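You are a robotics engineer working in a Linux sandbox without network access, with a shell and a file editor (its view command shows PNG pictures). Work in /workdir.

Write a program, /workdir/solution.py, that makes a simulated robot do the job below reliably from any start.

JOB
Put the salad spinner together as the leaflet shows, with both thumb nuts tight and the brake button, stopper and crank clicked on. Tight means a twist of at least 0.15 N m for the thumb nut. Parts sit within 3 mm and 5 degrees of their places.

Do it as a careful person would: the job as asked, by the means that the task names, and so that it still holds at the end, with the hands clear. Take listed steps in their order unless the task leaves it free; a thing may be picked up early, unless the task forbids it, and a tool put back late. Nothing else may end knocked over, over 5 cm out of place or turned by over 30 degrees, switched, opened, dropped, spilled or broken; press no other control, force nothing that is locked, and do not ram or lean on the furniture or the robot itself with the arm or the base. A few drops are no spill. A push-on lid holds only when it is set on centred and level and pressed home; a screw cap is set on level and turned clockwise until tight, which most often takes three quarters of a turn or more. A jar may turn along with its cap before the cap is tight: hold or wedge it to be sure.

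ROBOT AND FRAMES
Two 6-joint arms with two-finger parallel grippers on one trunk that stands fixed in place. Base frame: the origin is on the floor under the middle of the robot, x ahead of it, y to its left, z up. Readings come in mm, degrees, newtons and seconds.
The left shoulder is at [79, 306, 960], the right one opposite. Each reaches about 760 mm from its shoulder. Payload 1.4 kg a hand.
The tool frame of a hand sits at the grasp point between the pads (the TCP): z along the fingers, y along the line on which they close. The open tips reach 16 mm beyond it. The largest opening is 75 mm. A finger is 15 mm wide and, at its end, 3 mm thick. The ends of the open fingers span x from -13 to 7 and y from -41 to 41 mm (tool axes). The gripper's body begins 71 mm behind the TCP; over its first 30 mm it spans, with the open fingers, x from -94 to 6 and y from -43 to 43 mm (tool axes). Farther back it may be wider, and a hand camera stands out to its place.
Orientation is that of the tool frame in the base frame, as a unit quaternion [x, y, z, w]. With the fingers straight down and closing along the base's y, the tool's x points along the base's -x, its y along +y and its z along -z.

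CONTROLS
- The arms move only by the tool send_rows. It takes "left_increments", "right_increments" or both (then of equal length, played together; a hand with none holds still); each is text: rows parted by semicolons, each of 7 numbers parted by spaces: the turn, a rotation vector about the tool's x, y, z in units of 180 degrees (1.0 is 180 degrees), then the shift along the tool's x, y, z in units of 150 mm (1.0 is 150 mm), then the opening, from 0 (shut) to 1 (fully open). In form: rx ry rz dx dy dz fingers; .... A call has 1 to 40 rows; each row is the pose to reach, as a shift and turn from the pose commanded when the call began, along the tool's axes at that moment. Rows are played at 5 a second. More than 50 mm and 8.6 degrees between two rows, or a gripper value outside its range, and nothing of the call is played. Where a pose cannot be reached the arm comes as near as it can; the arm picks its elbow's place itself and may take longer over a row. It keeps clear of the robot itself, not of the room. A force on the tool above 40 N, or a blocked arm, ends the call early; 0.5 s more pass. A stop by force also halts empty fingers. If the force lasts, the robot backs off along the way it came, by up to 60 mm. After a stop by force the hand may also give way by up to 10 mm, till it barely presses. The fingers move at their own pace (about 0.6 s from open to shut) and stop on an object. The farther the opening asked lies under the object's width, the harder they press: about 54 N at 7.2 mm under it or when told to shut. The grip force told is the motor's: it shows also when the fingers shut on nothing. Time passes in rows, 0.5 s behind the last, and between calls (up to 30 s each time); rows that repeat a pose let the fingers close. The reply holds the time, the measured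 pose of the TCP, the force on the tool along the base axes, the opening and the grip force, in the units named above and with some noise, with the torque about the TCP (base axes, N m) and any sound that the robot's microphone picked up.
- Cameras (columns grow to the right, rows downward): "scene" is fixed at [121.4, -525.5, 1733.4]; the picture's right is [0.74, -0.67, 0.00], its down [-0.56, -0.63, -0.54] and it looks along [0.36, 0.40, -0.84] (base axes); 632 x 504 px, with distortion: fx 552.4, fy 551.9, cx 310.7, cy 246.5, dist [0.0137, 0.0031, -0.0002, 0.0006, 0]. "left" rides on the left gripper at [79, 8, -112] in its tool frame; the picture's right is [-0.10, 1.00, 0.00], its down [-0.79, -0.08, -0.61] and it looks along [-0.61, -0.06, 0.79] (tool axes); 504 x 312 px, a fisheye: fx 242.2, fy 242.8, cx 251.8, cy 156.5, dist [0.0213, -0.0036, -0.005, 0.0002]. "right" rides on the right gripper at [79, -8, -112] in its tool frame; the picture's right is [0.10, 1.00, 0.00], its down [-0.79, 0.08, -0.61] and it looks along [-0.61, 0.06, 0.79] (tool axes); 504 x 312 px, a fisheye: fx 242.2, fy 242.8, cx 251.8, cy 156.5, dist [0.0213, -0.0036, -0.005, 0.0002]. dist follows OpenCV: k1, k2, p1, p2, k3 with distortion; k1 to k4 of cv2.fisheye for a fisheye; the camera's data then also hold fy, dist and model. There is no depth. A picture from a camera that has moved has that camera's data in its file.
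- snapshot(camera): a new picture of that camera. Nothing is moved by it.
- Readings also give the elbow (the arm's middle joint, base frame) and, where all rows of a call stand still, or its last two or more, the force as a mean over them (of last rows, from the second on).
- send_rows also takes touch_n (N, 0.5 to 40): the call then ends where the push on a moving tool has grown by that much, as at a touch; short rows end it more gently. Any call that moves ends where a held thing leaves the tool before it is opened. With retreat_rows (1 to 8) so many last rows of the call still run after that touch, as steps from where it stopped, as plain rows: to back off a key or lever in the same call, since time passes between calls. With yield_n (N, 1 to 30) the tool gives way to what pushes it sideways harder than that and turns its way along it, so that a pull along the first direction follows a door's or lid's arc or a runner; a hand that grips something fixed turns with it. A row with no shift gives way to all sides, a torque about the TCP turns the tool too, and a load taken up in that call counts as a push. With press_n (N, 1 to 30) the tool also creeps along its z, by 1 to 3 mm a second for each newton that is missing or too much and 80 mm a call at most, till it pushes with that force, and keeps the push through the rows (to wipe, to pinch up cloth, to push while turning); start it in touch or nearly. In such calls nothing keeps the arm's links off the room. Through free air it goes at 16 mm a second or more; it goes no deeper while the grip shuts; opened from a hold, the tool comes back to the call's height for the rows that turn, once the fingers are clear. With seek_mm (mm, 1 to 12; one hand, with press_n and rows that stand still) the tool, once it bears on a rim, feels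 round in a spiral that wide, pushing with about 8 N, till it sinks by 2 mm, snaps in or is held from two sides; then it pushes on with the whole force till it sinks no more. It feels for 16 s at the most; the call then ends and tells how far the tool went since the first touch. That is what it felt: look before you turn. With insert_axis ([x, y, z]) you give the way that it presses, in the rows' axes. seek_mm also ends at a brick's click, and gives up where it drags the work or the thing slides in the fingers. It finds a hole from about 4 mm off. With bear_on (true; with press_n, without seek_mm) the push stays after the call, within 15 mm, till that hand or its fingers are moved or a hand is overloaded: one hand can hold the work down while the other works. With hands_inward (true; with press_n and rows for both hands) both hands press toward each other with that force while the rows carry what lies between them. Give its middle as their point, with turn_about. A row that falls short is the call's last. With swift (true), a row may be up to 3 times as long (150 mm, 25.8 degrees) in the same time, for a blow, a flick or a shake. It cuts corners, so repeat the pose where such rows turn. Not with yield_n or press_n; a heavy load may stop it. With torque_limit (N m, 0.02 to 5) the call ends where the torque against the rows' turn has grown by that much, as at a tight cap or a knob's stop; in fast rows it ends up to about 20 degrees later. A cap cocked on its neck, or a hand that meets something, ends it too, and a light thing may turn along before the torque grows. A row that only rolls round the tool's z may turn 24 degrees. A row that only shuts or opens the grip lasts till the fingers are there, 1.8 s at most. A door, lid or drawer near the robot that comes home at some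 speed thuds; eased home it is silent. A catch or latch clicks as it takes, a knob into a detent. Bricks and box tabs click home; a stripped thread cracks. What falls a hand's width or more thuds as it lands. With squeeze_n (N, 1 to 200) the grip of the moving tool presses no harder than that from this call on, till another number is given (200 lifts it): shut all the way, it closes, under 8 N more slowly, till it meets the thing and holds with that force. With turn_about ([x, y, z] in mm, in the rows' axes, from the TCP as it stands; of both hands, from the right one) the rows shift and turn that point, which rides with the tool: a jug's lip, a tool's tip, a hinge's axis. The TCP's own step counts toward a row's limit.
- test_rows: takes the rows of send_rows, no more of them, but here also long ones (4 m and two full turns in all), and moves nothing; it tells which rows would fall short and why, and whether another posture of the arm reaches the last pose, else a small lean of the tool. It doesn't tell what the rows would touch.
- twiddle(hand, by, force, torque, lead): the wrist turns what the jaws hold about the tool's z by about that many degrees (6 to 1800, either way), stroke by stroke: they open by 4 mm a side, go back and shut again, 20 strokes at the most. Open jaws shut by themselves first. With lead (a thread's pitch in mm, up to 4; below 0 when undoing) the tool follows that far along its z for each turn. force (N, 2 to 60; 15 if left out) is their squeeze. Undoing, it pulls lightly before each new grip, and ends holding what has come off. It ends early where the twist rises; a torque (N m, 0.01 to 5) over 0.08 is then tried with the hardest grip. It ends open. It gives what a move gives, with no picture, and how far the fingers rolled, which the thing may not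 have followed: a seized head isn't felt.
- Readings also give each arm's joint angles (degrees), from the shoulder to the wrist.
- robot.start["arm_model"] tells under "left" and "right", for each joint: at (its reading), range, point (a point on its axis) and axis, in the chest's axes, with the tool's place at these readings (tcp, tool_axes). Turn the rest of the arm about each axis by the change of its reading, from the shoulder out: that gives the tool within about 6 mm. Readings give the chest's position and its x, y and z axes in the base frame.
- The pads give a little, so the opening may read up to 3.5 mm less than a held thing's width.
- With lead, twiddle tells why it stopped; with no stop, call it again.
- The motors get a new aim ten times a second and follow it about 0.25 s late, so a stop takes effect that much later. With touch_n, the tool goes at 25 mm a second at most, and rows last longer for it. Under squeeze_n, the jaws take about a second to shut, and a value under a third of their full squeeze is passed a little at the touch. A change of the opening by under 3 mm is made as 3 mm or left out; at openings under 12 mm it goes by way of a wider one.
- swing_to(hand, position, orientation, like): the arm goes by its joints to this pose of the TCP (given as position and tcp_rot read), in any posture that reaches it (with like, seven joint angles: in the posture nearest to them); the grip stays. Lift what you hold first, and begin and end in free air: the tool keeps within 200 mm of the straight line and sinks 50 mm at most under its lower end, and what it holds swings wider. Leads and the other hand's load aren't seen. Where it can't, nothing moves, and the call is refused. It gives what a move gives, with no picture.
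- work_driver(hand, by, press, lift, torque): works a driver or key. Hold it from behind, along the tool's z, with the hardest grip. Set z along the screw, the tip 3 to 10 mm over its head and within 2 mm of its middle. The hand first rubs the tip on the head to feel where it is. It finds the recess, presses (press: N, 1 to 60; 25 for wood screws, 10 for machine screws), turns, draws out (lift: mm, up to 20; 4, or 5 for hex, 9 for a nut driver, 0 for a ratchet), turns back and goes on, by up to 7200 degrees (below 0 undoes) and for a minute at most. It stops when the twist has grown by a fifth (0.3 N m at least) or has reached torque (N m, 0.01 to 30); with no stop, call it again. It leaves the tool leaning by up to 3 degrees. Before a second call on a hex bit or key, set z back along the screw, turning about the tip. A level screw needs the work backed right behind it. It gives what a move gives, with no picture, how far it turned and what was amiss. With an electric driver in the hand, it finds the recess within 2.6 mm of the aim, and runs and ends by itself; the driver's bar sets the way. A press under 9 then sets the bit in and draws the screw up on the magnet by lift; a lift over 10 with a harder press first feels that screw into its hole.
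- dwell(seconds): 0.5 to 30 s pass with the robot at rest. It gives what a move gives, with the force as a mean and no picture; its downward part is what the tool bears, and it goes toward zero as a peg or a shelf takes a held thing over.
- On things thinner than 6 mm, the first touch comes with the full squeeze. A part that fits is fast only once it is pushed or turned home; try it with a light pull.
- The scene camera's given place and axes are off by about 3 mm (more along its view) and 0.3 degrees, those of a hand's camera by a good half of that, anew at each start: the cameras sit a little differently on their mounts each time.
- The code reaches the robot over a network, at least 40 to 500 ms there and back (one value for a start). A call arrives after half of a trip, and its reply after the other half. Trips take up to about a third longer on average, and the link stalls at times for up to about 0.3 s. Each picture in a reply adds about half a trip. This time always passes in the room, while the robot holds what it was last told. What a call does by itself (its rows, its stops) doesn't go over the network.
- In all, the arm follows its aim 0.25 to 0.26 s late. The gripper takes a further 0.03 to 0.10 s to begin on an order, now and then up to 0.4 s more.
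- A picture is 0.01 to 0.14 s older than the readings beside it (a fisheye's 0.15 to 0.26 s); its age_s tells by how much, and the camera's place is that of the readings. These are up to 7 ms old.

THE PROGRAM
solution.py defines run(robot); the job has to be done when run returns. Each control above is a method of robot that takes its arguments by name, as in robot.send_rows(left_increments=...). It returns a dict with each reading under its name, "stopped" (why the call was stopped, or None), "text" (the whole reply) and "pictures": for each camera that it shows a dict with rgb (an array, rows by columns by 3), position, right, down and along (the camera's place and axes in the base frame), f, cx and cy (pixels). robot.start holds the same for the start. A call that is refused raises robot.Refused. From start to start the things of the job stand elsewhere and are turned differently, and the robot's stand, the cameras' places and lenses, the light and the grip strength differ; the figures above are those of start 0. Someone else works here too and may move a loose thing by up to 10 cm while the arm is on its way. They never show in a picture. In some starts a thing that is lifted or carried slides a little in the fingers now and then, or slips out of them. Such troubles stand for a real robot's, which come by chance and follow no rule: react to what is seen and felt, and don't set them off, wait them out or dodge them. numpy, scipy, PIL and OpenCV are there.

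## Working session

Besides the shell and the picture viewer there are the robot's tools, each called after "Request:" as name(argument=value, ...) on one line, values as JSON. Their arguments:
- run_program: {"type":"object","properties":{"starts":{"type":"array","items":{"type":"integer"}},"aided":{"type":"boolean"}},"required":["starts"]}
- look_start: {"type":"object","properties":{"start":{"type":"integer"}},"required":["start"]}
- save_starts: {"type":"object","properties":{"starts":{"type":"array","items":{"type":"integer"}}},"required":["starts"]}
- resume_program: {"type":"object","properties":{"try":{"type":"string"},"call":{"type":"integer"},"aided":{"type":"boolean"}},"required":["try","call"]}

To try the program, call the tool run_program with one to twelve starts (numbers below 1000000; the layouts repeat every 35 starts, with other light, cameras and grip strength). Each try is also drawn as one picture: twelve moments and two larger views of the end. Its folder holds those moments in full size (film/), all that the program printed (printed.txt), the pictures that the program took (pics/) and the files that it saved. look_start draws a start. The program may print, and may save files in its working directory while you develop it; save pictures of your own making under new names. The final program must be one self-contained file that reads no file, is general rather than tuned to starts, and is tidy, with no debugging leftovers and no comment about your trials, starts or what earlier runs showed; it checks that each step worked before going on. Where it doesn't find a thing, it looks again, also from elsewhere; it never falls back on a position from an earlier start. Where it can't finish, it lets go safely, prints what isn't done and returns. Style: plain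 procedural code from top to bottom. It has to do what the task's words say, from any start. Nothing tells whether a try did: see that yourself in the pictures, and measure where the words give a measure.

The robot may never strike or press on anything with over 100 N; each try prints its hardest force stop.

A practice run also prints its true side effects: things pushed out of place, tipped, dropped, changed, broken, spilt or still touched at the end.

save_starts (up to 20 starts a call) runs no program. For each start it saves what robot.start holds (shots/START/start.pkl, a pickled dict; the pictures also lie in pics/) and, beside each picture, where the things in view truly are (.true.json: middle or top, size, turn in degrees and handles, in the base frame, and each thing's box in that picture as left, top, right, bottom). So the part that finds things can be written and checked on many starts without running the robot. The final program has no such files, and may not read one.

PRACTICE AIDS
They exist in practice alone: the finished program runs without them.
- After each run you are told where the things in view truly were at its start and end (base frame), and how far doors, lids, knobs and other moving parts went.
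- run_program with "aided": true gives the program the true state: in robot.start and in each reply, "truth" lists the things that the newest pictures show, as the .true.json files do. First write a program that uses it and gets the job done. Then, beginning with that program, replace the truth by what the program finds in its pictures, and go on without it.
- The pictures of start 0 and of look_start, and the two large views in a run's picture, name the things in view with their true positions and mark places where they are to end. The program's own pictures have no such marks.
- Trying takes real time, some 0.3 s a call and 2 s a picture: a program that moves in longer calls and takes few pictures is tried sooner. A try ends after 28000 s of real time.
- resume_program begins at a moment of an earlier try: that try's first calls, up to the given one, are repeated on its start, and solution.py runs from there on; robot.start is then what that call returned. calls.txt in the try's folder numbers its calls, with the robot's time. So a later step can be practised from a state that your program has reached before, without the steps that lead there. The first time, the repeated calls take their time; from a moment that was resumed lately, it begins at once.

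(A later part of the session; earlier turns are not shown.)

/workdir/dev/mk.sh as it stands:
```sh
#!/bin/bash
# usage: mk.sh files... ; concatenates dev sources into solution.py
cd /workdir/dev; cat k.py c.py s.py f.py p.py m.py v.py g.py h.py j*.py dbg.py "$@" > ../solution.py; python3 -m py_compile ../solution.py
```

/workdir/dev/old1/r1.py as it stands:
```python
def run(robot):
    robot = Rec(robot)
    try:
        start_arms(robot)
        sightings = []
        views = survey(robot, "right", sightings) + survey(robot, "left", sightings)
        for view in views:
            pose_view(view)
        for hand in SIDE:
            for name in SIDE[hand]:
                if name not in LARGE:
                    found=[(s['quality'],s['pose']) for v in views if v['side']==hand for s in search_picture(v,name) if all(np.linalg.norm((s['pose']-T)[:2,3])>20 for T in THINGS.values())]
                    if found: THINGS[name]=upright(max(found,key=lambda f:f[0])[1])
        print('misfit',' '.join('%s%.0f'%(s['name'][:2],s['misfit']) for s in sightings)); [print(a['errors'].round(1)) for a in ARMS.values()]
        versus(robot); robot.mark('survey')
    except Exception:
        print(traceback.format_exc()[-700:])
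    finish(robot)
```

```bash
cd /workdir/dev; cat j2.py r1.py dbg.py; cat res.py
```

```text
# ---------------------------------------------------------------- putting it together

def seat(base, point, entry, turns=range(0, 360, 15), forces=(0, 2, 3, 5), clicks=False):
    """A part's place on its base. The two meet at the height entry over it; forces work the part down from there."""
    return {"base": base, "poses": np.array([pose(point, rot("z", turn)) for turn in turns]), "entry": entry,
            "forces": forces, "clicks": clicks}


HEXAGON = range(0, 360, 60)
SEATS = {
    "basket": seat("bowl", (0, 0, 10), 14, HEXAGON),
    "lid": seat("bowl", (0, 0, 94.3), 14, [0]),
    "pinion": seat("lid", (0, 0, 0), 10.5, HEXAGON),
    "idler gear": seat("lid", IDLER + (0,), 10),
    "drive gear": seat("lid", DRIVE + (0,), 10, HEXAGON),
    "cover": seat("lid", (0, 0, 0), 27, [0]),
    "first nut": seat("lid", STUDS[0] + (11,), 5, forces=(0, 2, 3)),
    "second nut": seat("lid", STUDS[1] + (11,), 5, forces=(0, 2, 3)),
    "spring": seat("lid", WELL + (2,), 16, forces=(0, 1)),
    "button": seat("lid", WELL + (9,), 10, clicks=True),
    "stopper": seat("lid", PORT + (1,), 7, clicks=True),
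    "crank": seat("lid", DRIVE + (21.5,), 10.5, HEXAGON, clicks=True),
}


def site_costs(sites):
    """How awkward the whole job is with the bowl at each of these poses."""
    total = np.zeros(len(sites))
    for name, place in SEATS.items():
        poses = place["poses"][::max(1, len(place["poses"]) // 8)]
        goals = sites[:, None] @ (poses if place["base"] == "bowl" else SEATS["lid"]["poses"] @ poses)
        costs = [carry_costs(hand, name, grip_options(hand, name), goals).min((1, 2), initial=80.0) for hand in ARMS]
        total += np.min(costs, 0) * (2 if "nut" in name else 1)
    return total


def free_sites():
    """Poses for the bowl on bare table, clear of the parts and no nearer to the table's edge than they are."""
    here, points = THINGS["bowl"][:3, 3], GRID[::4, ::4].reshape(-1, 3)
    others = {name: apply(T, PARTS[name]["seed"]) for name, T in THINGS.items() if name != "bowl"}
    front = min(here[0], np.sort([point[0] for point in others.values()])[1])
    points = [point for point in points if ground_at("room", point) > 82 and front <= point[0] < here[0] + 30 and abs(point[1] - here[1]) < 130
              and all(math.dist(point[:2], other[:2]) > 108 + PARTS[name]["radius"] for name, other in others.items())]
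    points = sorted(points, key=lambda point: max(math.dist(point[:2], base[:2]) for base in ARM_BASE.values()))[:14]
    return np.array([pose(np.r_[point[:2], here[2]], rot("z", turn)) for point in points + [here] for turn in range(0, 360, 15)])


def place_bowl(robot):
    """Stands the bowl where both hands can work on it, unless it is well placed as it is."""
    for _ in range(3):
        locate(robot, "bowl")
        sites = free_sites()
        costs = site_costs(np.concatenate([[THINGS["bowl"]], sites]))
        print('sites',len(sites),'now %.0f best %.0f'%(costs[0],costs.min()),THINGS['bowl'][:2,3].round(),round(bearing(THINGS['bowl'][:3,0])))  #D
        if costs[0] < costs.min() + 15:
            return
        plan = plan_carry("bowl", sites, costs[1:] - costs.min())
        if costs[0] < costs.min() + plan["cost"] + 8:
            return
        print('  to',plan['goal'][:2,3].round(),round(bearing(plan['goal'][:3,0])))  #D
        hand = plan["hand"]
        pick(robot, "bowl", plan)
        held = ARMS[hand]["held"]
        way = bowl_way(hand, held["origin"], plan["goal"], plan["hold"])
        if way is None:
            raise Trouble("the bowl can't be taken to its place")
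        play(robot, hand, leading(hand, paced(hand, way, 16.0)))
        held["origin"] = plan["goal"]
        see_held(look(robot, hand))
        set_down(robot, hand, plan["goal"])


def hover(robot, hand, base, place, height):
    """Holds the part so high over its place on the base and looks at both. Returns whether the base showed."""
    for _ in range(3):
        goal = THINGS[base] @ place
        T = shifted(goal @ inverse(ARMS[hand]["held"]["place"]), UP * height)
        (move if apart(T, aim(hand)) < 20 else go)(robot, hand, T)
        view = look(robot, hand)
        see_held(view)
        seen = sight(view, base) if ARMS[hand]["held"]["name"] != "lid" else None
        print('  hover',base,seen and ('q%.2f'%seen['quality'],difference(seen['pose'],THINGS[base]).round(1),error(base,seen['pose'])))  #D
        if seen is None:
            return False
        note_place(base, upright(seen["pose"] @ place) @ inverse(place))
        if apart(THINGS[base] @ place, goal) < 8:
            break
    return True


def click_home(robot, hand, goal):
    """Pushes ever harder till the part clicks; returns whether it did."""
    for force in (9, 13, 17, 20, 23, 25):
        if "snap" not in ARMS[hand]["heard"]:
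            press(robot, hand, goal, force)
    press(robot, hand, goal, 0, count=3)
    return "snap" in ARMS[hand]["heard"]


def insert(robot, hand, name, place):
    """Puts the held part in its place, trying a little differently each time it sticks."""
    spec, arm = SEATS[name], ARMS[hand]
    base, arm["heard"] = spec["base"], ""
    hover(robot, hand, base, place, max(headroom(name), spec["entry"] + 30))
    for attempt, turn in enumerate((0, 15, -15, 30, 0, 8, -22, 22) if name == "pinion" else (0,) * 5):
        tried = place @ pose(axes=rot("z", turn))
        hover(robot, hand, base, tried, spec["entry"] + 14)
        goal = shifted(THINGS[base] @ tried, rot("z", 120 * attempt)[:, 0] * 1.5 * (attempt > 1 and name != "pinion"))
        lower(robot, hand, goal, spec["entry"])
        height = push_down(robot, hand, goal, spec["forces"])
        print('  insert',name,'attempt',attempt,'height %.1f'%height)  #D
        if -6 < height < (6 if spec["clicks"] else 2.5) and (not spec["clicks"] or click_home(robot, hand, goal)):
            return tried
        relax(robot, hand)
        lift(robot, hand, spec["entry"] + 14 - height, 6.0)
    raise Trouble("the %s won't go into its place" % name)


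def fit_part(robot, name):
    """Fetches a part and puts it in its place."""
    base, poses = SEATS[name]["base"], SEATS[name]["poses"]
    locate(robot, name)
    plan = plan_carry(name, THINGS[base] @ poses)
    hand, place = plan["hand"], inverse(THINGS[base]) @ plan["goal"]
    if base == "bowl":
        locate(robot, base, hand)
    pick(robot, name, plan)
    place = insert(robot, hand, name, place)
    release(robot, hand)
    seen = sight(look(robot, hand), name)
    print('  placed',name,seen and ('q%.2f'%seen['quality'],difference(seen['pose'],THINGS[base]@place).round(1)),relative(name))  #D
    THINGS[name] = THINGS[base] @ place
    ASSEMBLY.append(name)
    if name == "lid":
        ASSEMBLY.remove("basket")
        del THINGS["basket"]
        locate(robot, "lid")


def plan_stroke(hand, point):
    """The longest clockwise stroke about an upright axis: its worth, the hand's tilt, and its headings."""
    best, headings = (-math.inf, 0, []), bearing(point - ARM_BASE[hand]) + np.arange(90, -91, -5)
    for tilt in (2, 10, 18, 26, 34):
        labels, count = ndimage.label(strain(hand, np.array([grip_pose(point, hand_axes(heading, tilt)) for heading in headings])) < 7)
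        for label in range(1, count + 1):
            best = max(best, (5 * np.sum(labels == label) - 2.5 * tilt, tilt, list(headings[labels == label])))
    return best


def twist(hand):
    return ARMS[hand]["reply"][hand + "_ft_torque"][2]


def turn_nut(robot, hand, point, tilt, headings):
    """One stroke, pushing down so that the bowl stays put. Returns how far it turned, and whether the nut is tight."""
    arm = ARMS[hand]
    way = [straight(hand, T, T)[0] - arm["sag"] for T in (grip_pose(point, hand_axes(heading, tilt)) for heading in headings)]
    rows, done, firm = leading(hand, way), 0, 0
    while done < len(way) - 1:
        ahead = min(len(way) - 1, done + (1 if firm else 5))
        part = rows[done + 1:ahead + 1]
        play(robot, hand, [pushing(hand, q, 20 if firm else 12) for q in part + part[-1:] * 2])
        done = ahead
        print('    turn',5*done,'M',arm['reply'][hand+'_ft_torque'],'F',arm['reply'][hand+'_force'],'lag %.1f'%(read_joints(hand)-arm['command'])[5])  #D
        firm = firm + 1 if twist(hand) > 0.17 else 0
        if (firm > 1 and twist(hand) > 0.34) or (firm > 6 and twist(hand) > 0.27):
            return 5 * done, True
    return 5 * done, False


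def tighten(robot, name):
    """Screws a nut down, stroke by stroke."""
    stud = SEATS[name]["poses"][0][:3, 3] * (1, 1, 0)
    hand = max(ARMS, key=lambda hand: plan_stroke(hand, apply(THINGS["lid"], stud + UP * 30))[0] + 10 * (hand == "right"))
    arm, turned = ARMS[hand], 0.0
    arm["opening"] = 38 / 75
    while turned < 4000:
        tips = stud + UP * (19.5 + max(4.8, 11 - turned / 360))
        _, tilt, headings = plan_stroke(hand, apply(THINGS["lid"], tips))
        if len(headings) < 5:
            raise Trouble("the %s is out of reach" % name)
        first = hand_axes(headings[0], tilt)
        if turned == 0:
            go(robot, hand, shifted(grip_pose(apply(THINGS["lid"], tips), first), UP * 30))
        else:
            back = [grip_pose(apply(THINGS["lid"], tips + UP * 3), hand_axes(heading, tilt)) for heading in headings[::-2] if heading > last]
            play(robot, hand, leading(hand, [straight(hand, T, T)[0] - arm["sag"] for T in back + [shifted(grip_pose(apply(THINGS["lid"], tips), first), UP * 3)]]))
        seen = sight(look(robot, hand), "lid")
        print('  stroke',hand,'tilt',tilt,5*len(headings)-5,seen and ('q%.2f'%seen['quality'],difference(seen['pose'],THINGS['lid']).round(1),error('lid',seen['pose'])),relative(name))  #D
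        if seen:
            note_place("lid", upright(seen["pose"] @ pose(stud)) @ pose(-stud))
        point = apply(THINGS["lid"], tips)
        T = grip_pose(point, first)
        if turned == 0:
            move(robot, hand, T, 8.0)
        arrive(robot, hand, straight(hand, T, T)[0], 2.0)
        set_fingers(robot, hand, 0, 4)
        if abs(finger_gap(hand) - 24) > 4:
            raise Trouble("the %s isn't on its stud" % name)
        angle, tight = turn_nut(robot, hand, point, tilt, headings)
        turned, last = turned + angle, headings[0] - angle
        relax(robot, hand)
        set_fingers(robot, hand, 38, 3)
        if tight:
            print('  tight after',turned)  #D
            THINGS[name] = THINGS["lid"] @ pose(stud + UP * 4.8)
            return lift(robot, hand, 45)
    raise Trouble("the %s doesn't get tight" % name)


# ---------------------------------------------------------------- the job

def recover(robot):
    """After a trouble: frees the hands, and puts back what they still hold."""
    for hand, arm in ARMS.items():
        if np.linalg.norm((aim(hand) - rest_pose(hand))[:3, 3]) < 40 and not arm["stopped"] and not arm["held"]:
            continue
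        relax(robot, hand)
        if arm["held"] and not in_grip(hand):
            THINGS[arm["held"]["name"]], arm["held"] = arm["held"]["origin"], None
        if not arm["held"]:
            set_fingers(robot, hand, max(finger_gap(hand) + 12, 30))
        lift(robot, hand, 45)
        if arm["stopped"]:
            swing(robot, hand, arm["command"])
        if arm["held"]:
            set_down(robot, hand, arm["held"]["origin"])


def persist(robot, action, *arguments):
    """Does a step, starting it afresh after a trouble."""
    for attempt in range(5):
        try:
            return action(robot, *arguments)
        except Trouble as trouble:
            print("%s; %s" % (trouble, "trying again" if attempt < 4 else "giving up"))
            recover(robot)
            if attempt == 4:
                raise


STEPS = [("place the bowl", place_bowl)]
for part_name in SEATS:
    STEPS.append(("fit the " + part_name, fit_part, part_name))
    if "nut" in part_name:
        STEPS.append(("tighten the " + part_name, tighten, part_name))
def run(robot):
    robot = resume(robot) if 'STATE' in globals() else Rec(robot)
    try:
        if 'STATE' not in globals():
            survey(robot); versus(robot); robot.mark('survey')
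        for k,(text,*step) in enumerate(STEPS):
            if k<DONE.get('n',0): continue
            persist(robot,*step); DONE['n']=k+1; robot.mark(text.split('the ')[1]+'T'*text.startswith('tight'))
            if text==globals().get('LAST'): break
        for hand in ARMS: park(robot,hand)
        print('all done')
    except Exception as e:
        print(traceback.format_exc()[-1500:]); print('FAILED',repr(e))
    finish(robot)
import pickle, time, copy, traceback, base64, zlib
np.set_printoptions(precision=2, suppress=True, linewidth=200, legacy='1.25')
class Rec:
    """development wrapper: logs every call"""
    def __init__(s,robot):
        s.r=robot; s.Refused=robot.Refused; s.start=robot.start; s.log=[dict(name='start',args={},reply=robot.start)]; s.truth={}; s.take(robot.start)
    def take(s,rep):
        if rep.get('pictures') and 'truth' in rep: TRUTH[0]=rep['truth']
        for t in rep.get('truth',[]):
            n=t['name']
            if n=='thumb nut':
                old=[k for k in ('nutA','nutB') if k in s.truth]
                d=[np.linalg.norm(np.array(s.truth[k]['centre'])-t['centre']) for k in old]
                n=old[int(np.argmin(d))] if old and (len(old)==2 or min(d)<30) else ('nutA','nutB')[len(old)]
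            s.truth[n]=t
    def __getattr__(s,n):
        f=getattr(s.r,n)
        def g(**k):
            rep=f(**k); s.log.append(dict(name=n,args=k,reply=rep)); s.take(rep); CALL[0]=len(s.log)-1+s.log[0].get('first',0)
            if rep.get('stopped') or rep.get('heard'): print('  !!',rep.get('stopped'),rep.get('heard'))
            return rep
        return g
    def note(s,**k): s.log[-1].setdefault('note',{}).update(k)
    def mark(s,tag):
        s.note(state=copy.deepcopy({k:globals()[k] for k in STATE_NAMES}),tag=tag,truth=copy.deepcopy(s.truth)); print('==',tag,'call',len(s.log)-1+s.log[0].get('first',0),'t',max((a['reply'] or {}).get('time',0) for a in ARMS.values()))
    def save(s):
        if not getattr(builtins,'REPLAY',False): pickle.dump(s.log,open('log.pkl','wb'))
STATE_NAMES=['ARMS','THINGS','GROUND','ASSEMBLY','DONE']; DONE={}; TRUTH=[[]]
DEBUG=[]
def robot_debug(view,name,quality):
    if DEBUG: DEBUG[0](view,name,quality)
TRUE_NAMES={'bowl':'spinner bowl','basket':'spinner basket','lid':'spinner lid','pinion':'yellow pinion','idler gear':'blue idler gear','drive gear':'white drive gear','cover':'gear cover','spring':'brake spring','crank':'crank wheel','button':'brake button','stopper':'rinse stopper','left tray':'first spinner tray','right tray':'second spinner tray'}
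CENTRES={'bowl':(0,-6.3,0),'lid':(0,-6.3,-11),'cover':(27,0,0)}
def versus(robot,names=None):
    out=[]
    for n,T in THINGS.items():
        if names and n not in names: continue
        c=apply(T,CENTRES.get(n,(0,0,0)))
        C=[robot.truth[k] for k in ([TRUE_NAMES[n]] if n in TRUE_NAMES else ['nutA','nutB']) if k in robot.truth]
        if not C: out.append(n+' ?'); continue
        t=min(C,key=lambda t:np.linalg.norm(np.array(t['centre'])-c))
        out.append('%s %s%s'%(n,(c-np.r_[t['centre'][:2],t['foot_top_z'][0]]).round(1),' y%.1f'%wrap(bearing(T[:3,0])-t.get('yaw',0)) if PARTS[n]['marker'] or 'tray' in n else ''))
    print('vs truth:','; '.join(out))
import builtins,sys
OUT=[]; CALL=[0]
def print(*a,**k):
    OUT.append('%4d '%CALL[0]+' '.join(str(x) for x in a).replace('array','').replace("'",''))
    if getattr(builtins,'ECHO',False): builtins.print(*a)
def finish(robot):
    robot.save()
    if not getattr(builtins,'REPLAY',False): open('out.txt','w').write('\n'.join(OUT)+'\n')
    builtins.print(OUT[-1][-200:])

def resume(robot):
    robot=Rec(robot); S=pickle.loads(zlib.decompress(base64.b64decode(STATE)))
    for k in STATE_NAMES: globals()[k].clear(); (globals()[k].extend if k=='ASSEMBLY' else globals()[k].update)(S.get(k,{}))
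    for h in ARMS: ARMS[h]={**new_arm(),**ARMS[h]}
    robot.log[0]['first']=S['FIRST']; robot.truth=S['TRUTH']; robot.take(robot.start)
    return robot
def tell(robot,*names):
    for n in names:
        t=robot.truth.get(TRUE_NAMES.get(n,n))
        if t: print('  true',n,t['centre'],'yaw',t.get('yaw'),'tilt',t.get('tilt'),t['foot_top_z'])

def true_of(name,near=None):
    C=[t for t in TRUTH[0] if t['name']==TRUE_NAMES.get(name,'thumb nut') and 'centre' in t]
    if not C: return None
    t=C[0] if near is None else min(C,key=lambda t:np.linalg.norm(np.array(t['centre'])-near))
    R=rot('z',t.get('yaw') or 0); c=np.array(CENTRES.get(name,(0,0,0)),float)
    return pose(np.r_[t['centre'][:2],t['centre'][2]-HALF[name]],R)@pose(-c),t
HALF={'bowl':50.5,'basket':47.5,'lid':14,'pinion':5,'idler gear':5,'drive gear':16,'cover':9,'spring':13,'first nut':14,'second nut':14,'crank':17.5,'button':10.5,'stopper':10}
def error(name,T):
    r=true_of(name,T[:3,3])
    if r is None: return ''
    return 'E[%.1f %.1f %.1f y%.0f t%.0f]'%(*(T-r[0])[:3,3],wrap(bearing(T[:3,0])-bearing(r[0][:3,0])) if PARTS[name]['marker'] or name in('pinion','basket') else 0,r[1].get('tilt') or 0)
def relative(name):
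    b=true_of(SEATS[name]['base']); r=b and true_of(name,apply(b[0],SEATS[name]['poses'][0][:3,3]))
    if not r: return ''
    D=inverse(b[0])@r[0]
    return 'R[%.1f %.1f %.1f y%.0f t%.0f]'%(*(D[:3,3]-SEATS[name]['poses'][0][:3,3]),bearing(D[:3,0]),r[1].get('tilt') or 0)
"""res.py RUN TAG : writes st.py holding the state marked TAG in that run, prints the call number"""
import sys,glob,pickle,zlib,base64
d=glob.glob('/workdir/runs/'+sys.argv[1]+'*')[0]
L=pickle.load(open(d+'/log.pkl','rb'))
for i,e in enumerate(L):
    n=e.get('note',{})
    if n.get('tag')==sys.argv[2]:
        S=n['state']; first=L[0].get('first',0)
        for a in S['ARMS'].values(): a['reply']={k:v for k,v in a['reply'].items() if k not in('pictures','truth','text')}
        S['FIRST']=first+i; S['TRUTH']=n.get('truth',{})
        open('/workdir/dev/st.py','w').write('STATE=%r\n'%base64.b64encode(zlib.compress(pickle.dumps(S))))
        print(d.split('/')[-1],'call',first+i)
```

```bash
cd /workdir/dev; ./mk.sh r1.py && echo ok; cat c.py s.py f.py
```

```text
ok


# ---------------------------------------------------------------- cameras

def camera_pose(picture):
    axes = np.column_stack([picture["right"], picture["down"], picture["along"]]).astype(float)
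    u, _, vt = np.linalg.svd(axes)
    return pose(picture["position"], u @ vt)


def lens_curve(picture, angle):
    k, a2 = picture["dist"], angle * angle
    return angle * (1 + a2 * (k[0] + a2 * (k[1] + a2 * (k[2] + a2 * k[3]))))


def project(picture, points):
    """Pixels of points given in a hand camera's axes."""
    points = np.asarray(points, float)
    side = np.maximum(np.hypot(points[..., 0], points[..., 1]), 1e-9)
    scale = lens_curve(picture, np.minimum(np.arctan2(side, points[..., 2]), 1.5)) / side
    return np.stack([picture["cx"] + picture["f"] * scale * points[..., 0],
                     picture["cy"] + picture["fy"] * scale * points[..., 1]], -1)


def sight_lines(picture, pixels):
    """Unit directions of pixels, in a hand camera's axes."""
    pixels = np.asarray(pixels, float)
    x, y = (pixels[..., 0] - picture["cx"]) / picture["f"], (pixels[..., 1] - picture["cy"]) / picture["fy"]
    radius = np.maximum(np.hypot(x, y), 1e-9)
    table = np.linspace(0, 1.5, 300)
    angle = np.interp(radius, lens_curve(picture, table), table)
    return np.stack([np.sin(angle) * x / radius, np.sin(angle) * y / radius, np.cos(angle)], -1)


# ---------------------------------------------------------------- solid models

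def circle(radius, x=0.0, y=0.0):
    angles = np.linspace(0, 2 * math.pi, 24 if radius < 8 else 36 if radius < 30 else 96, endpoint=False)
    return np.column_stack([x + radius * np.cos(angles), y + radius * np.sin(angles)])


def rounded_box(x0, x1, y0, y1, near=0.0, far=None):
    """A rectangle's outline, with the corners at x0 rounded by near and those at x1 by far."""
    far = near if far is None else far
    points = []
    for k, (x, y, radius) in enumerate([(x1, y1, far), (x0, y1, near), (x0, y0, near), (x1, y0, far)]):
        middle = np.array([x - radius * (1 if k in (0, 3) else -1), y - radius * (1 if k < 2 else -1)])
        for angle in np.radians(90 * k + np.linspace(0, 90, 7 if radius else 1)):
            points.append(middle + radius * np.array([math.cos(angle), math.sin(angle)]))
    return np.array(points)


def solid(colour, outline, bottom, top, upper_outline=None, edges="so"):
    """An upright convex solid.

    Edges to fit: s its silhouette, o the rim of its top, m a mere mark at its top; k if they are key to the thing's turn.
    """
    upper_outline = outline if upper_outline is None else upper_outline
    n = len(outline)
    low, high = np.c_[outline, np.full(n, bottom)], np.c_[upper_outline, np.full(n, top)]
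    normals = np.vstack([np.cross(np.roll(low, -1, 0) - low, high - low), UP, -UP])
    normals /= np.linalg.norm(normals, axis=1, keepdims=True)
    offsets = np.r_[np.sum(normals[:n] * low, 1), top, -bottom]
    index = np.arange(n)
    starts, ends = np.vstack([high, low, low]), np.vstack([np.roll(high, -1, 0), np.roll(low, -1, 0), high])
    faces = np.vstack([np.c_[index, np.full(n, n)], np.c_[index, np.full(n, n + 1)], np.c_[index, np.roll(index, 1)]])
    counts = np.maximum(1, np.round(np.linalg.norm(ends - starts, axis=1) / 4.0)).astype(int)
    edge = np.repeat(np.arange(3 * n), counts)
    share = np.concatenate([(np.arange(count) + 0.5) / count for count in counts])
    return {"colour": colour, "edges": edges, "normals": normals, "offsets": offsets,
            "corners": np.vstack([low, high]), "middle": high.mean(0) - UP * min(1.0, (top - bottom) / 2),
            "points": starts[edge] + (ends - starts)[edge] * share[:, None], "along": (ends - starts)[edge],
            "faces": faces[edge], "on_rim": edge < n}


def screen(corners):
    """A convex piece of the gripper, which only hides things."""
    planes = ConvexHull(corners).equations
    return {"colour": "hand", "edges": "", "normals": planes[:, :3], "offsets": -planes[:, 3],
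            "corners": np.array(corners, float)}


def finger_solids(side):
    tip = [(x, y, z) for x, y, z in [(7, -1, 18), (7, 3.5, 18), (-4, -1, 18), (-4, 3.5, 18),
                                     (9, -1, -4), (9, 7.5, -4), (-24, -1, -4), (-24, 5, -4)]]
    root = tip[4:] + [(10, 25, -53), (10, 25, -70), (10, -1, -70), (-94, -1, -70), (-94, 12, -70), (-50, -1, -28)]
    return [screen([(x, side * y, z) for x, y, z in piece]) for piece in (tip, root)]


FINGERS = {side: finger_solids(side) for side in (-1, 1)}
PALM = [screen([(x, y, z) for x in (-94, 10) for y in (-62, 62) for z in (-150, -63)])]


def first_hits(scene, lines):
    """For sight lines from the camera: the depth of the first solid met, its colour and its number."""
    depth, number = np.full(len(lines), np.inf), np.full(len(lines), -1)
    colours = []
    for solids, T in scene:
        eye, local = inverse(T)[:3, 3], lines @ T[:3, :3]
        for piece in solids:
            colours.append(piece["colour"])
            if "m" in piece["edges"]:
                continue
            middle = piece["corners"].mean(0)
            reach = np.sum((piece["corners"] - middle) ** 2, 1).max()
            near = np.flatnonzero(np.sum((middle - eye) ** 2) - (local @ (middle - eye)) ** 2 < reach)
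            slope = local[near] @ piece["normals"].T
            slope[slope == 0] = 1e-12
            crossing = (piece["offsets"] - piece["normals"] @ eye) / slope
            enter = np.where(slope < 0, crossing, 0).max(1, initial=0)
            leave = np.where(slope > 0, crossing, np.inf).min(1, initial=np.inf)
            hit = (enter < leave) & (enter < depth[near])
            depth[near[hit]], number[near[hit]] = enter[hit], len(colours) - 1
    return depth, np.array(colours + [""])[number], number


def visible_edges(picture, solids, T, others):
    """Sample points on the edges of a model that the camera sees; T and the others' poses are in its axes."""
    eye = inverse(T)[:3, 3]
    found = {"point": [], "out": [], "crease": [], "colour": [], "source": []}
    for k, piece in enumerate(solids):
        if not piece["edges"]:
            continue
        facing = (piece["normals"] @ eye > piece["offsets"])[piece["faces"]]
        silhouette = (facing[:, 0] != facing[:, 1]) & ("s" in piece["edges"])
        crease = piece["on_rim"] & facing[:, 1] & (("m" in piece["edges"]) | (facing[:, 0] & ("o" in piece["edges"])))
        chosen = np.flatnonzero(silhouette | crease)
        out = np.cross(piece["points"][chosen] - eye, piece["along"][chosen])
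        middle = np.where(crease[chosen, None], piece["points"][piece["on_rim"]].mean(0), piece["middle"])
        out *= np.sign(np.sum(out * (piece["points"][chosen] - middle), 1))[:, None]
        found["point"].append(piece["points"][chosen])
        found["out"].append(out / np.maximum(np.linalg.norm(out, axis=1, keepdims=True), 1e-9))
        found["crease"].append(crease[chosen])
        found["colour"].append(np.full(len(chosen), piece["colour"], dtype="U8"))
        found["source"].append(np.c_[np.full(len(chosen), k), chosen])
    found = {key: np.concatenate(value) for key, value in found.items()}
    seen = apply(T, found["point"])
    distance = np.linalg.norm(seen, axis=1)
    pixel = project(picture, seen)
    normal = project(picture, seen + 0.2 * found["out"] @ T[:3, :3].T) - pixel
    normal /= np.maximum(np.linalg.norm(normal, axis=1, keepdims=True), 1e-9)
    probes = np.concatenate([pixel + step * normal for step in (-2.0, -0.5, 0.5, 2.5)])
    depth, colour, number = (a.reshape(4, -1) for a in first_hits([(solids, T)] + others, sight_lines(picture, probes)))
    height, width = picture["rgb"].shape[:2]
    good = np.all((pixel > 3) & (pixel < (width - 4, height - 4)), 1) & (seen[:, 2] > 0.46 * distance)
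    good &= (depth[2] > distance - 3) & ~np.any((colour == "hand") & (depth < distance + 12), 0)
    good &= found["crease"] | ((colour[1] == found["colour"]) & (colour[2] != found["colour"]) & (colour[3] != found["colour"]))
    good &= ~found["crease"] | ((depth[0] > distance - 6) & (depth[3] > distance - 6))
    found.update(pixel=pixel, normal=normal, behind=colour[3])
    return {key: value[good] for key, value in found.items()}


# ---------------------------------------------------------------- colours and edges

# Each colour is a stretch in the plane of log(red / green) and log(blue / green), from glossy to deep.
COLOURS = {
    "green": ((-0.36, -0.34), (-1.3, -1.2)), "lime": ((-0.16, -0.6), (-0.3, -1.7)),
    "yellow": ((0.1, -0.72), (0.2, -1.9)), "orange": ((0.42, -0.76), (0.65, -1.6)),
    "red": ((0.75, -0.12), (1.7, -0.5)), "blue": ((-0.2, 0.25), (-1.0, 0.8)),
    "white": ((0.0, 0.0), (0.01, -0.04)), "black": ((0.0, 0.02), (0.05, -0.03)), "steel": ((0.0, 0.0), (0.01, -0.04)),
}


def balanced(rgb):
    """The picture with the gripper's grey made neutral and the bright areas brought to one level."""
    image = rgb.astype(np.float32)
    grey = image[272:304, 190:320].mean((0, 1)) + 20.0
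    image *= grey.mean() / grey
    return image * (180.0 / max(60.0, float(np.percentile(image[:240, 30:474].max(2), 85))))


def likeness(colour, rgb):
    """From 0 to 1: how much balanced pixels look like the colour."""
    logs = np.log(np.maximum(rgb, 0) + 8.0)
    start, end = np.array(COLOURS[colour])
    offset, way = np.stack([logs[..., 0] - logs[..., 1], logs[..., 2] - logs[..., 1]], -1) - start, end - start
    offset -= np.clip(offset @ way / (way @ way), 0, 1)[..., None] * way
    match = np.exp(-np.sum(offset ** 2, -1) / (2 * (0.2 if colour == "red" else 0.11) ** 2))
    if colour == "white":
        match *= np.clip((rgb.max(-1) - 55.0) / 35.0, 0, 1)
    if colour == "black":
        match = np.maximum(match * np.clip((115.0 - rgb.max(-1)) / 35.0, 0, 1), np.clip((38.0 - rgb.max(-1)) / 12.0, 0, 1))
    return match


def grey_specks(image):
    """From 0 to 1: how much greyer a small spot is than the coloured ground around it."""
    logs = np.log(cv2.GaussianBlur(image, (0, 0), 0.6) + 8.0)
    tint = logs[..., ::2] - logs[..., 1:2]
    ground = np.dstack([cv2.medianBlur(np.clip(128 + 80 * tint[..., k], 0, 255).astype(np.uint8), 41) for k in (0, 1)]) / 80.0 - 1.6
    depth = np.maximum(np.linalg.norm(ground, axis=2), 1e-3)
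    loss = (depth - np.sum(tint * ground, 2) / depth) / np.maximum(depth, 0.3)
    return cv2.morphologyEx(np.clip(2.5 * loss, 0, 1), cv2.MORPH_CLOSE, cv2.getStructuringElement(cv2.MORPH_ELLIPSE, (7, 7)))


def sample(image, pixels):
    pixels = pixels.astype(np.float32)
    return cv2.remap(image, pixels[..., 0], pixels[..., 1], cv2.INTER_CUBIC, borderMode=cv2.BORDER_REPLICATE)


def find_edges(image, edges, reach):
    """How far along its normal the picture's edge lies from each model edge point, and a weight for it."""
    steps = np.arange(-reach - 3.0, reach + 3.25, 0.5)
    profile = sample(image, edges["pixel"][:, None] + steps[:, None] * edges["normal"][:, None])
    slope = np.linalg.norm(profile[:, 7:-5] - profile[:, 5:-7], axis=2)
    before, after = (np.linalg.norm(profile[:, a:len(steps) - 12 + a] - profile[:, a - 2:len(steps) - 14 + a], axis=2) for a in (6, 8))
    steps = steps[6:-6]
    trust = np.ones_like(slope)
    for colour in set(edges["colour"][~edges["crease"]]):
        rows = (edges["colour"] == colour) & ~edges["crease"]
        match = likeness(colour, profile[rows])
        level = profile[rows].max(2)
        darker = np.clip(3.5 - 5 * level[:, 9:-3] / (level[:, 3:-9] + 1), 0, 1) * (colour == "green")
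        outside = np.minimum(match[:, 11:-1], match[:, 9:-3]) * (1 - darker)
        trust[rows] = np.clip(np.maximum(match[:, 1:-11], match[:, 3:-9]) - outside, 0, 1)
    trust[edges["crease"]] = np.abs(steps) <= (2.0 if reach <= 3 else -1.0)
    score = np.minimum(slope, 30.0) * trust * (slope >= before) * (slope > after) * (1 - 0.4 * np.abs(steps) / reach)
    rows, best = np.arange(len(score)), score.argmax(1)
    peak, low, high = slope[rows, best], before[rows, best], after[rows, best]
    offset = steps[best] + 0.25 * (high - low) / np.maximum(2 * peak - low - high, 1e-6)
    weight = np.clip((peak - 4.0) / 10.0, 0, 1) * np.clip(2 * trust[rows, best] - 0.4, 0, 1) * (score[rows, best] > 0)
    return np.where(weight > 0, offset, 0.0), weight


def find_wire(image, edges, reach):
    """The same for a coil: its whole outline is shifted to where thin detail gives way to plain ground."""
    logs = np.clip(80 * np.log(image / 20.0 + 1), 0, 255)
    detail = np.minimum(np.linalg.norm(logs - cv2.medianBlur(logs.astype(np.uint8), 11), axis=2), 25.0)
    steps = np.arange(-reach, reach + 0.1, reach / 8)
    shifts = np.array([(x, y) for x in steps for y in steps])
    inner, outer = (sample(detail, shifts[:, None] + edges["pixel"] + step * edges["normal"]) for step in (-1.0, 1.5))
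    best = (inner - outer).mean(1).argmax()
    return edges["normal"] @ shifts[best], np.clip((inner[best] - 1.5 * outer[best]) / 10.0, 0, 1)


def fit(view, solids, place, spread, reaches, others):
    """Fits a model to the picture's edges.

    place(x) gives its pose in the camera's axes, and spread how far each x may lie from zero.
    Returns x, its covariance, from 0 to 1 how much of the model's edges was found, and which of its key edges were.
    """
    picture, spread = view["picture"], np.asarray(spread, float)
    x = np.zeros(len(spread))
    for reach in reaches:
        edges = visible_edges(picture, solids, place(x), others + view["hand"])
        if len(edges["pixel"]) < 8:
            return x, np.diag(spread ** 2), 0.0, np.zeros(0)
        offset, weights = (find_wire if solids[0]["colour"] == "wire" else find_edges)(view["image"], edges, reach)
        target = edges["pixel"] + offset[:, None] * edges["normal"]

        def misfit(x):
            return np.sum((project(picture, apply(place(x), edges["point"])) - target) * edges["normal"], 1)

        error = misfit(x)
        slopes = np.column_stack([(misfit(x + 0.01 * unit) - error) / 0.01 for unit in np.eye(len(x))])
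        step = np.zeros(len(x))
        for scale in (0.6, 0.35, 0.25, 0.25):
            trust = weights / (1 + ((error + slopes @ step) / (scale * reach)) ** 2) ** 2 / (0.3 * reach) ** 2
            information = slopes.T @ (slopes * trust[:, None]) + np.diag(spread ** -2)
            step = -np.linalg.solve(information, slopes.T @ (trust * error) + x / spread ** 2)
        x = x + step
    agree = (np.abs(misfit(x)) < 1.0) & (weights > 0.2)
    share = np.minimum(1.0, 20.0 / np.maximum(np.bincount(edges["source"][:, 0]), 1))[edges["source"][:, 0]]
    view["matches"] = [(edges, target, weights)]  #D
    key = np.array(["k" in piece["edges"] for piece in solids])[edges["source"][:, 0]]
    return x, np.linalg.inv(information), float(share @ agree / (share.sum() + 2)), agree[key]
```

Request:
run_program(starts=[33,9,31], aided=true)

```text
start 33: the program ran to its end; ended at 1445 s after 577 calls; force stops 0; side effects: none; picture: runs/035_start33/film.png
truly, at the start (base frame, mm): spinner bowl middle [386.0, -59.0, 790.0], turned -95.0 degrees; spinner basket middle [460.0, 267.0, 792.0], turned -91.0 degrees; spinner lid middle [449.0, -284.0, 758.0], turned -85.0 degrees; yellow pinion middle [335.0, 304.0, 755.0], turned -91.0 degrees; blue idler gear middle [334.0, 234.0, 755.0], turned -91.0 degrees; white drive gear middle [332.0, 149.0, 766.0], turned -91.0 degrees; gear cover middle [458.0, 125.0, 753.0], turned -91.0 degrees; brake spring middle [257.0, -209.0, 753.0], turned -109.0 degrees; thumb nut middle [445.0, -431.0, 758.0], turned -85.0 degrees; thumb nut middle [387.0, -435.0, 758.0], turned -85.0 degrees; crank wheel middle [518.0, -424.0, 761.0], turned -85.0 degrees; brake button middle [325.0, -345.0, 754.0],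 turned -85.0 degrees; rinse stopper middle [330.0, -402.0, 754.0], turned -85.0 degrees; second spinner tray middle [425.0, -332.0, 747.0], turned -85.0 degrees; first spinner tray middle [413.0, 208.0, 748.0], turned -91.0 degrees
truly, at the end (base frame, mm): spinner bowl middle [331.0, -25.0, 790.0], turned -36.0 degrees; spinner basket middle [335.0, -20.0, 798.0], turned -158.0 degrees; spinner lid middle [461.0, -282.0, 759.0], turned -94.0 degrees; yellow pinion middle [335.0, 304.0, 755.0], turned -91.0 degrees; blue idler gear middle [334.0, 234.0, 755.0], turned -91.0 degrees; white drive gear middle [332.0, 149.0, 766.0], turned -91.0 degrees; gear cover middle [458.0, 125.0, 753.0], turned -91.0 degrees; brake spring middle [257.0, -209.0, 753.0], turned -109.0 degrees; thumb nut middle [445.0, -431.0, 758.0], turned -85.0 degrees; thumb nut middle [387.0, -435.0, 758.0], turned -85.0 degrees; crank wheel middle [518.0, -425.0, 761.0], turned -85.0 degrees; brake button middle [326.0, -345.0, 754.0], turned -85.0 degrees; rinse stopper middle [330.0, -402.0, 754.0], turned -85.0 degrees; second spinner tray middle [425.0, -332.0, 747.0], turned -85.0 degrees; salad spinner leaflet middle [742.0, -30.0, 873.0], turned -83.0 degrees; first spinner tray middle [413.0, 208.0, 748.0], turned -91.0 degrees
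 577 FAILED Trouble("the lid wont go into its place")

start 9: the program ran to its end; ended at 1711 s after 671 calls; force stops 0; side effects: none; picture: runs/035_start9/film.png
truly, at the start (base frame, mm): spinner bowl middle [402.0, -107.0, 790.0], turned -85.0 degrees; spinner basket middle [442.0, 225.0, 792.0], turned -92.0 degrees; spinner lid middle [416.0, -380.0, 758.0], turned -86.0 degrees; yellow pinion middle [317.0, 265.0, 755.0], turned -92.0 degrees; blue idler gear middle [315.0, 195.0, 755.0], turned -92.0 degrees; white drive gear middle [311.0, 110.0, 766.0], turned -92.0 degrees; gear cover middle [436.0, 83.0, 753.0], turned -92.0 degrees; brake spring middle [439.0, -225.0, 753.0], turned -116.0 degrees; thumb nut middle [410.0, -527.0, 758.0], turned -86.0 degrees; thumb nut middle [353.0, -531.0, 758.0], turned -86.0 degrees; crank wheel middle [483.0, -521.0, 761.0], turned -86.0 degrees; brake button middle [292.0, -440.0, 754.0], turned -86.0 degrees; rinse stopper middle [296.0, -497.0, 754.0], turned -86.0 degrees; second spinner tray middle [391.0, -428.0, 747.0], turned -86.0 degrees; first spinner tray middle [394.0, 167.0, 748.0], turned -92.0 degrees
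truly, at the end (base frame, mm): spinner bowl middle [322.0, -52.0, 790.0], turned -11.0 degrees; spinner basket middle [323.0, -45.0, 798.0], turned -130.0 degrees; spinner lid middle [322.0, -51.0, 838.0], turned -10.0 degrees; yellow pinion middle [323.0, -45.0, 839.0], turned -129.0 degrees; blue idler gear middle [344.0, -48.0, 839.0], turned -101.0 degrees; white drive gear middle [299.0, 97.0, 767.0], turned -77.0 degrees; gear cover middle [436.0, 84.0, 753.0], turned -92.0 degrees; thumb nut middle [411.0, -527.0, 758.0], turned -86.0 degrees; thumb nut middle [353.0, -531.0, 758.0], turned -86.0 degrees; brake button middle [292.0, -440.0, 754.0], turned -86.0 degrees; rinse stopper middle [296.0, -497.0, 754.0], turned -86.0 degrees; first spinner tray middle [394.0, 168.0, 748.0], turned -93.0 degrees; green napkin middle [571.0, 458.0, 757.0], its own corners [[652.0, 519.0, 741.0], [596.0, 418.0, 741.0], [578.0, 312.0, 741.0], [459.0, 539.0, 741.0]], 40% lying open
 671 FAILED Trouble("the drive gear wont go into its place")

start 31: the program ran to its end; ended at 2537 s after 1015 calls; force stops 0; side effects: none; picture: runs/035_start31/film.png
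truly, at the start (base frame, mm): spinner bowl middle [598.0, 43.0, 790.0], turned 76.0 degrees; spinner basket middle [583.0, 399.0, 792.0], turned -89.0 degrees; spinner lid middle [597.0, -210.0, 758.0], turned -76.0 degrees; yellow pinion middle [457.0, 432.0, 755.0], turned -89.0 degrees; blue idler gear middle [458.0, 362.0, 755.0], turned -89.0 degrees; white drive gear middle [459.0, 277.0, 766.0], turned -89.0 degrees; gear cover middle [586.0, 257.0, 753.0], turned -89.0 degrees; brake spring middle [422.0, -35.0, 753.0], turned 81.0 degrees; thumb nut middle [617.0, -356.0, 758.0], turned -76.0 degrees; thumb nut middle [561.0, -370.0, 758.0], turned -76.0 degrees; crank wheel middle [688.0, -338.0, 761.0], turned -76.0 degrees; brake button middle [485.0, -290.0, 754.0], turned -76.0 degrees; rinse stopper middle [499.0, -346.0, 754.0], turned -76.0 degrees; first spinner tray middle [538.0, 338.0, 748.0], turned -89.0 degrees; second spinner tray middle [581.0, -261.0, 747.0], turned -76.0 degrees
truly, at the end (base frame, mm): spinner bowl middle [476.0, 83.0, 790.0], turned -13.0 degrees; spinner basket middle [478.0, 89.0, 798.0], turned -134.0 degrees; spinner lid middle [476.0, 83.0, 838.0], turned -12.0 degrees; gear cover middle [504.0, 84.0, 843.0], turned -13.0 degrees; brake spring middle [425.0, 99.0, 847.0], turned 83.0 degrees; thumb nut middle [476.0, 136.0, 853.0], turned -54.0 degrees; thumb nut middle [456.0, 46.0, 853.0], turned -54.0 degrees; crank wheel middle [680.0, -324.0, 761.0], turned -34.0 degrees; second spinner tray middle [582.0, -262.0, 747.0], turned -76.0 degrees; first spinner tray middle [538.0, 339.0, 748.0], turned -89.0 degrees
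1015 FAILED Trouble("the crank wont go into its place")
```

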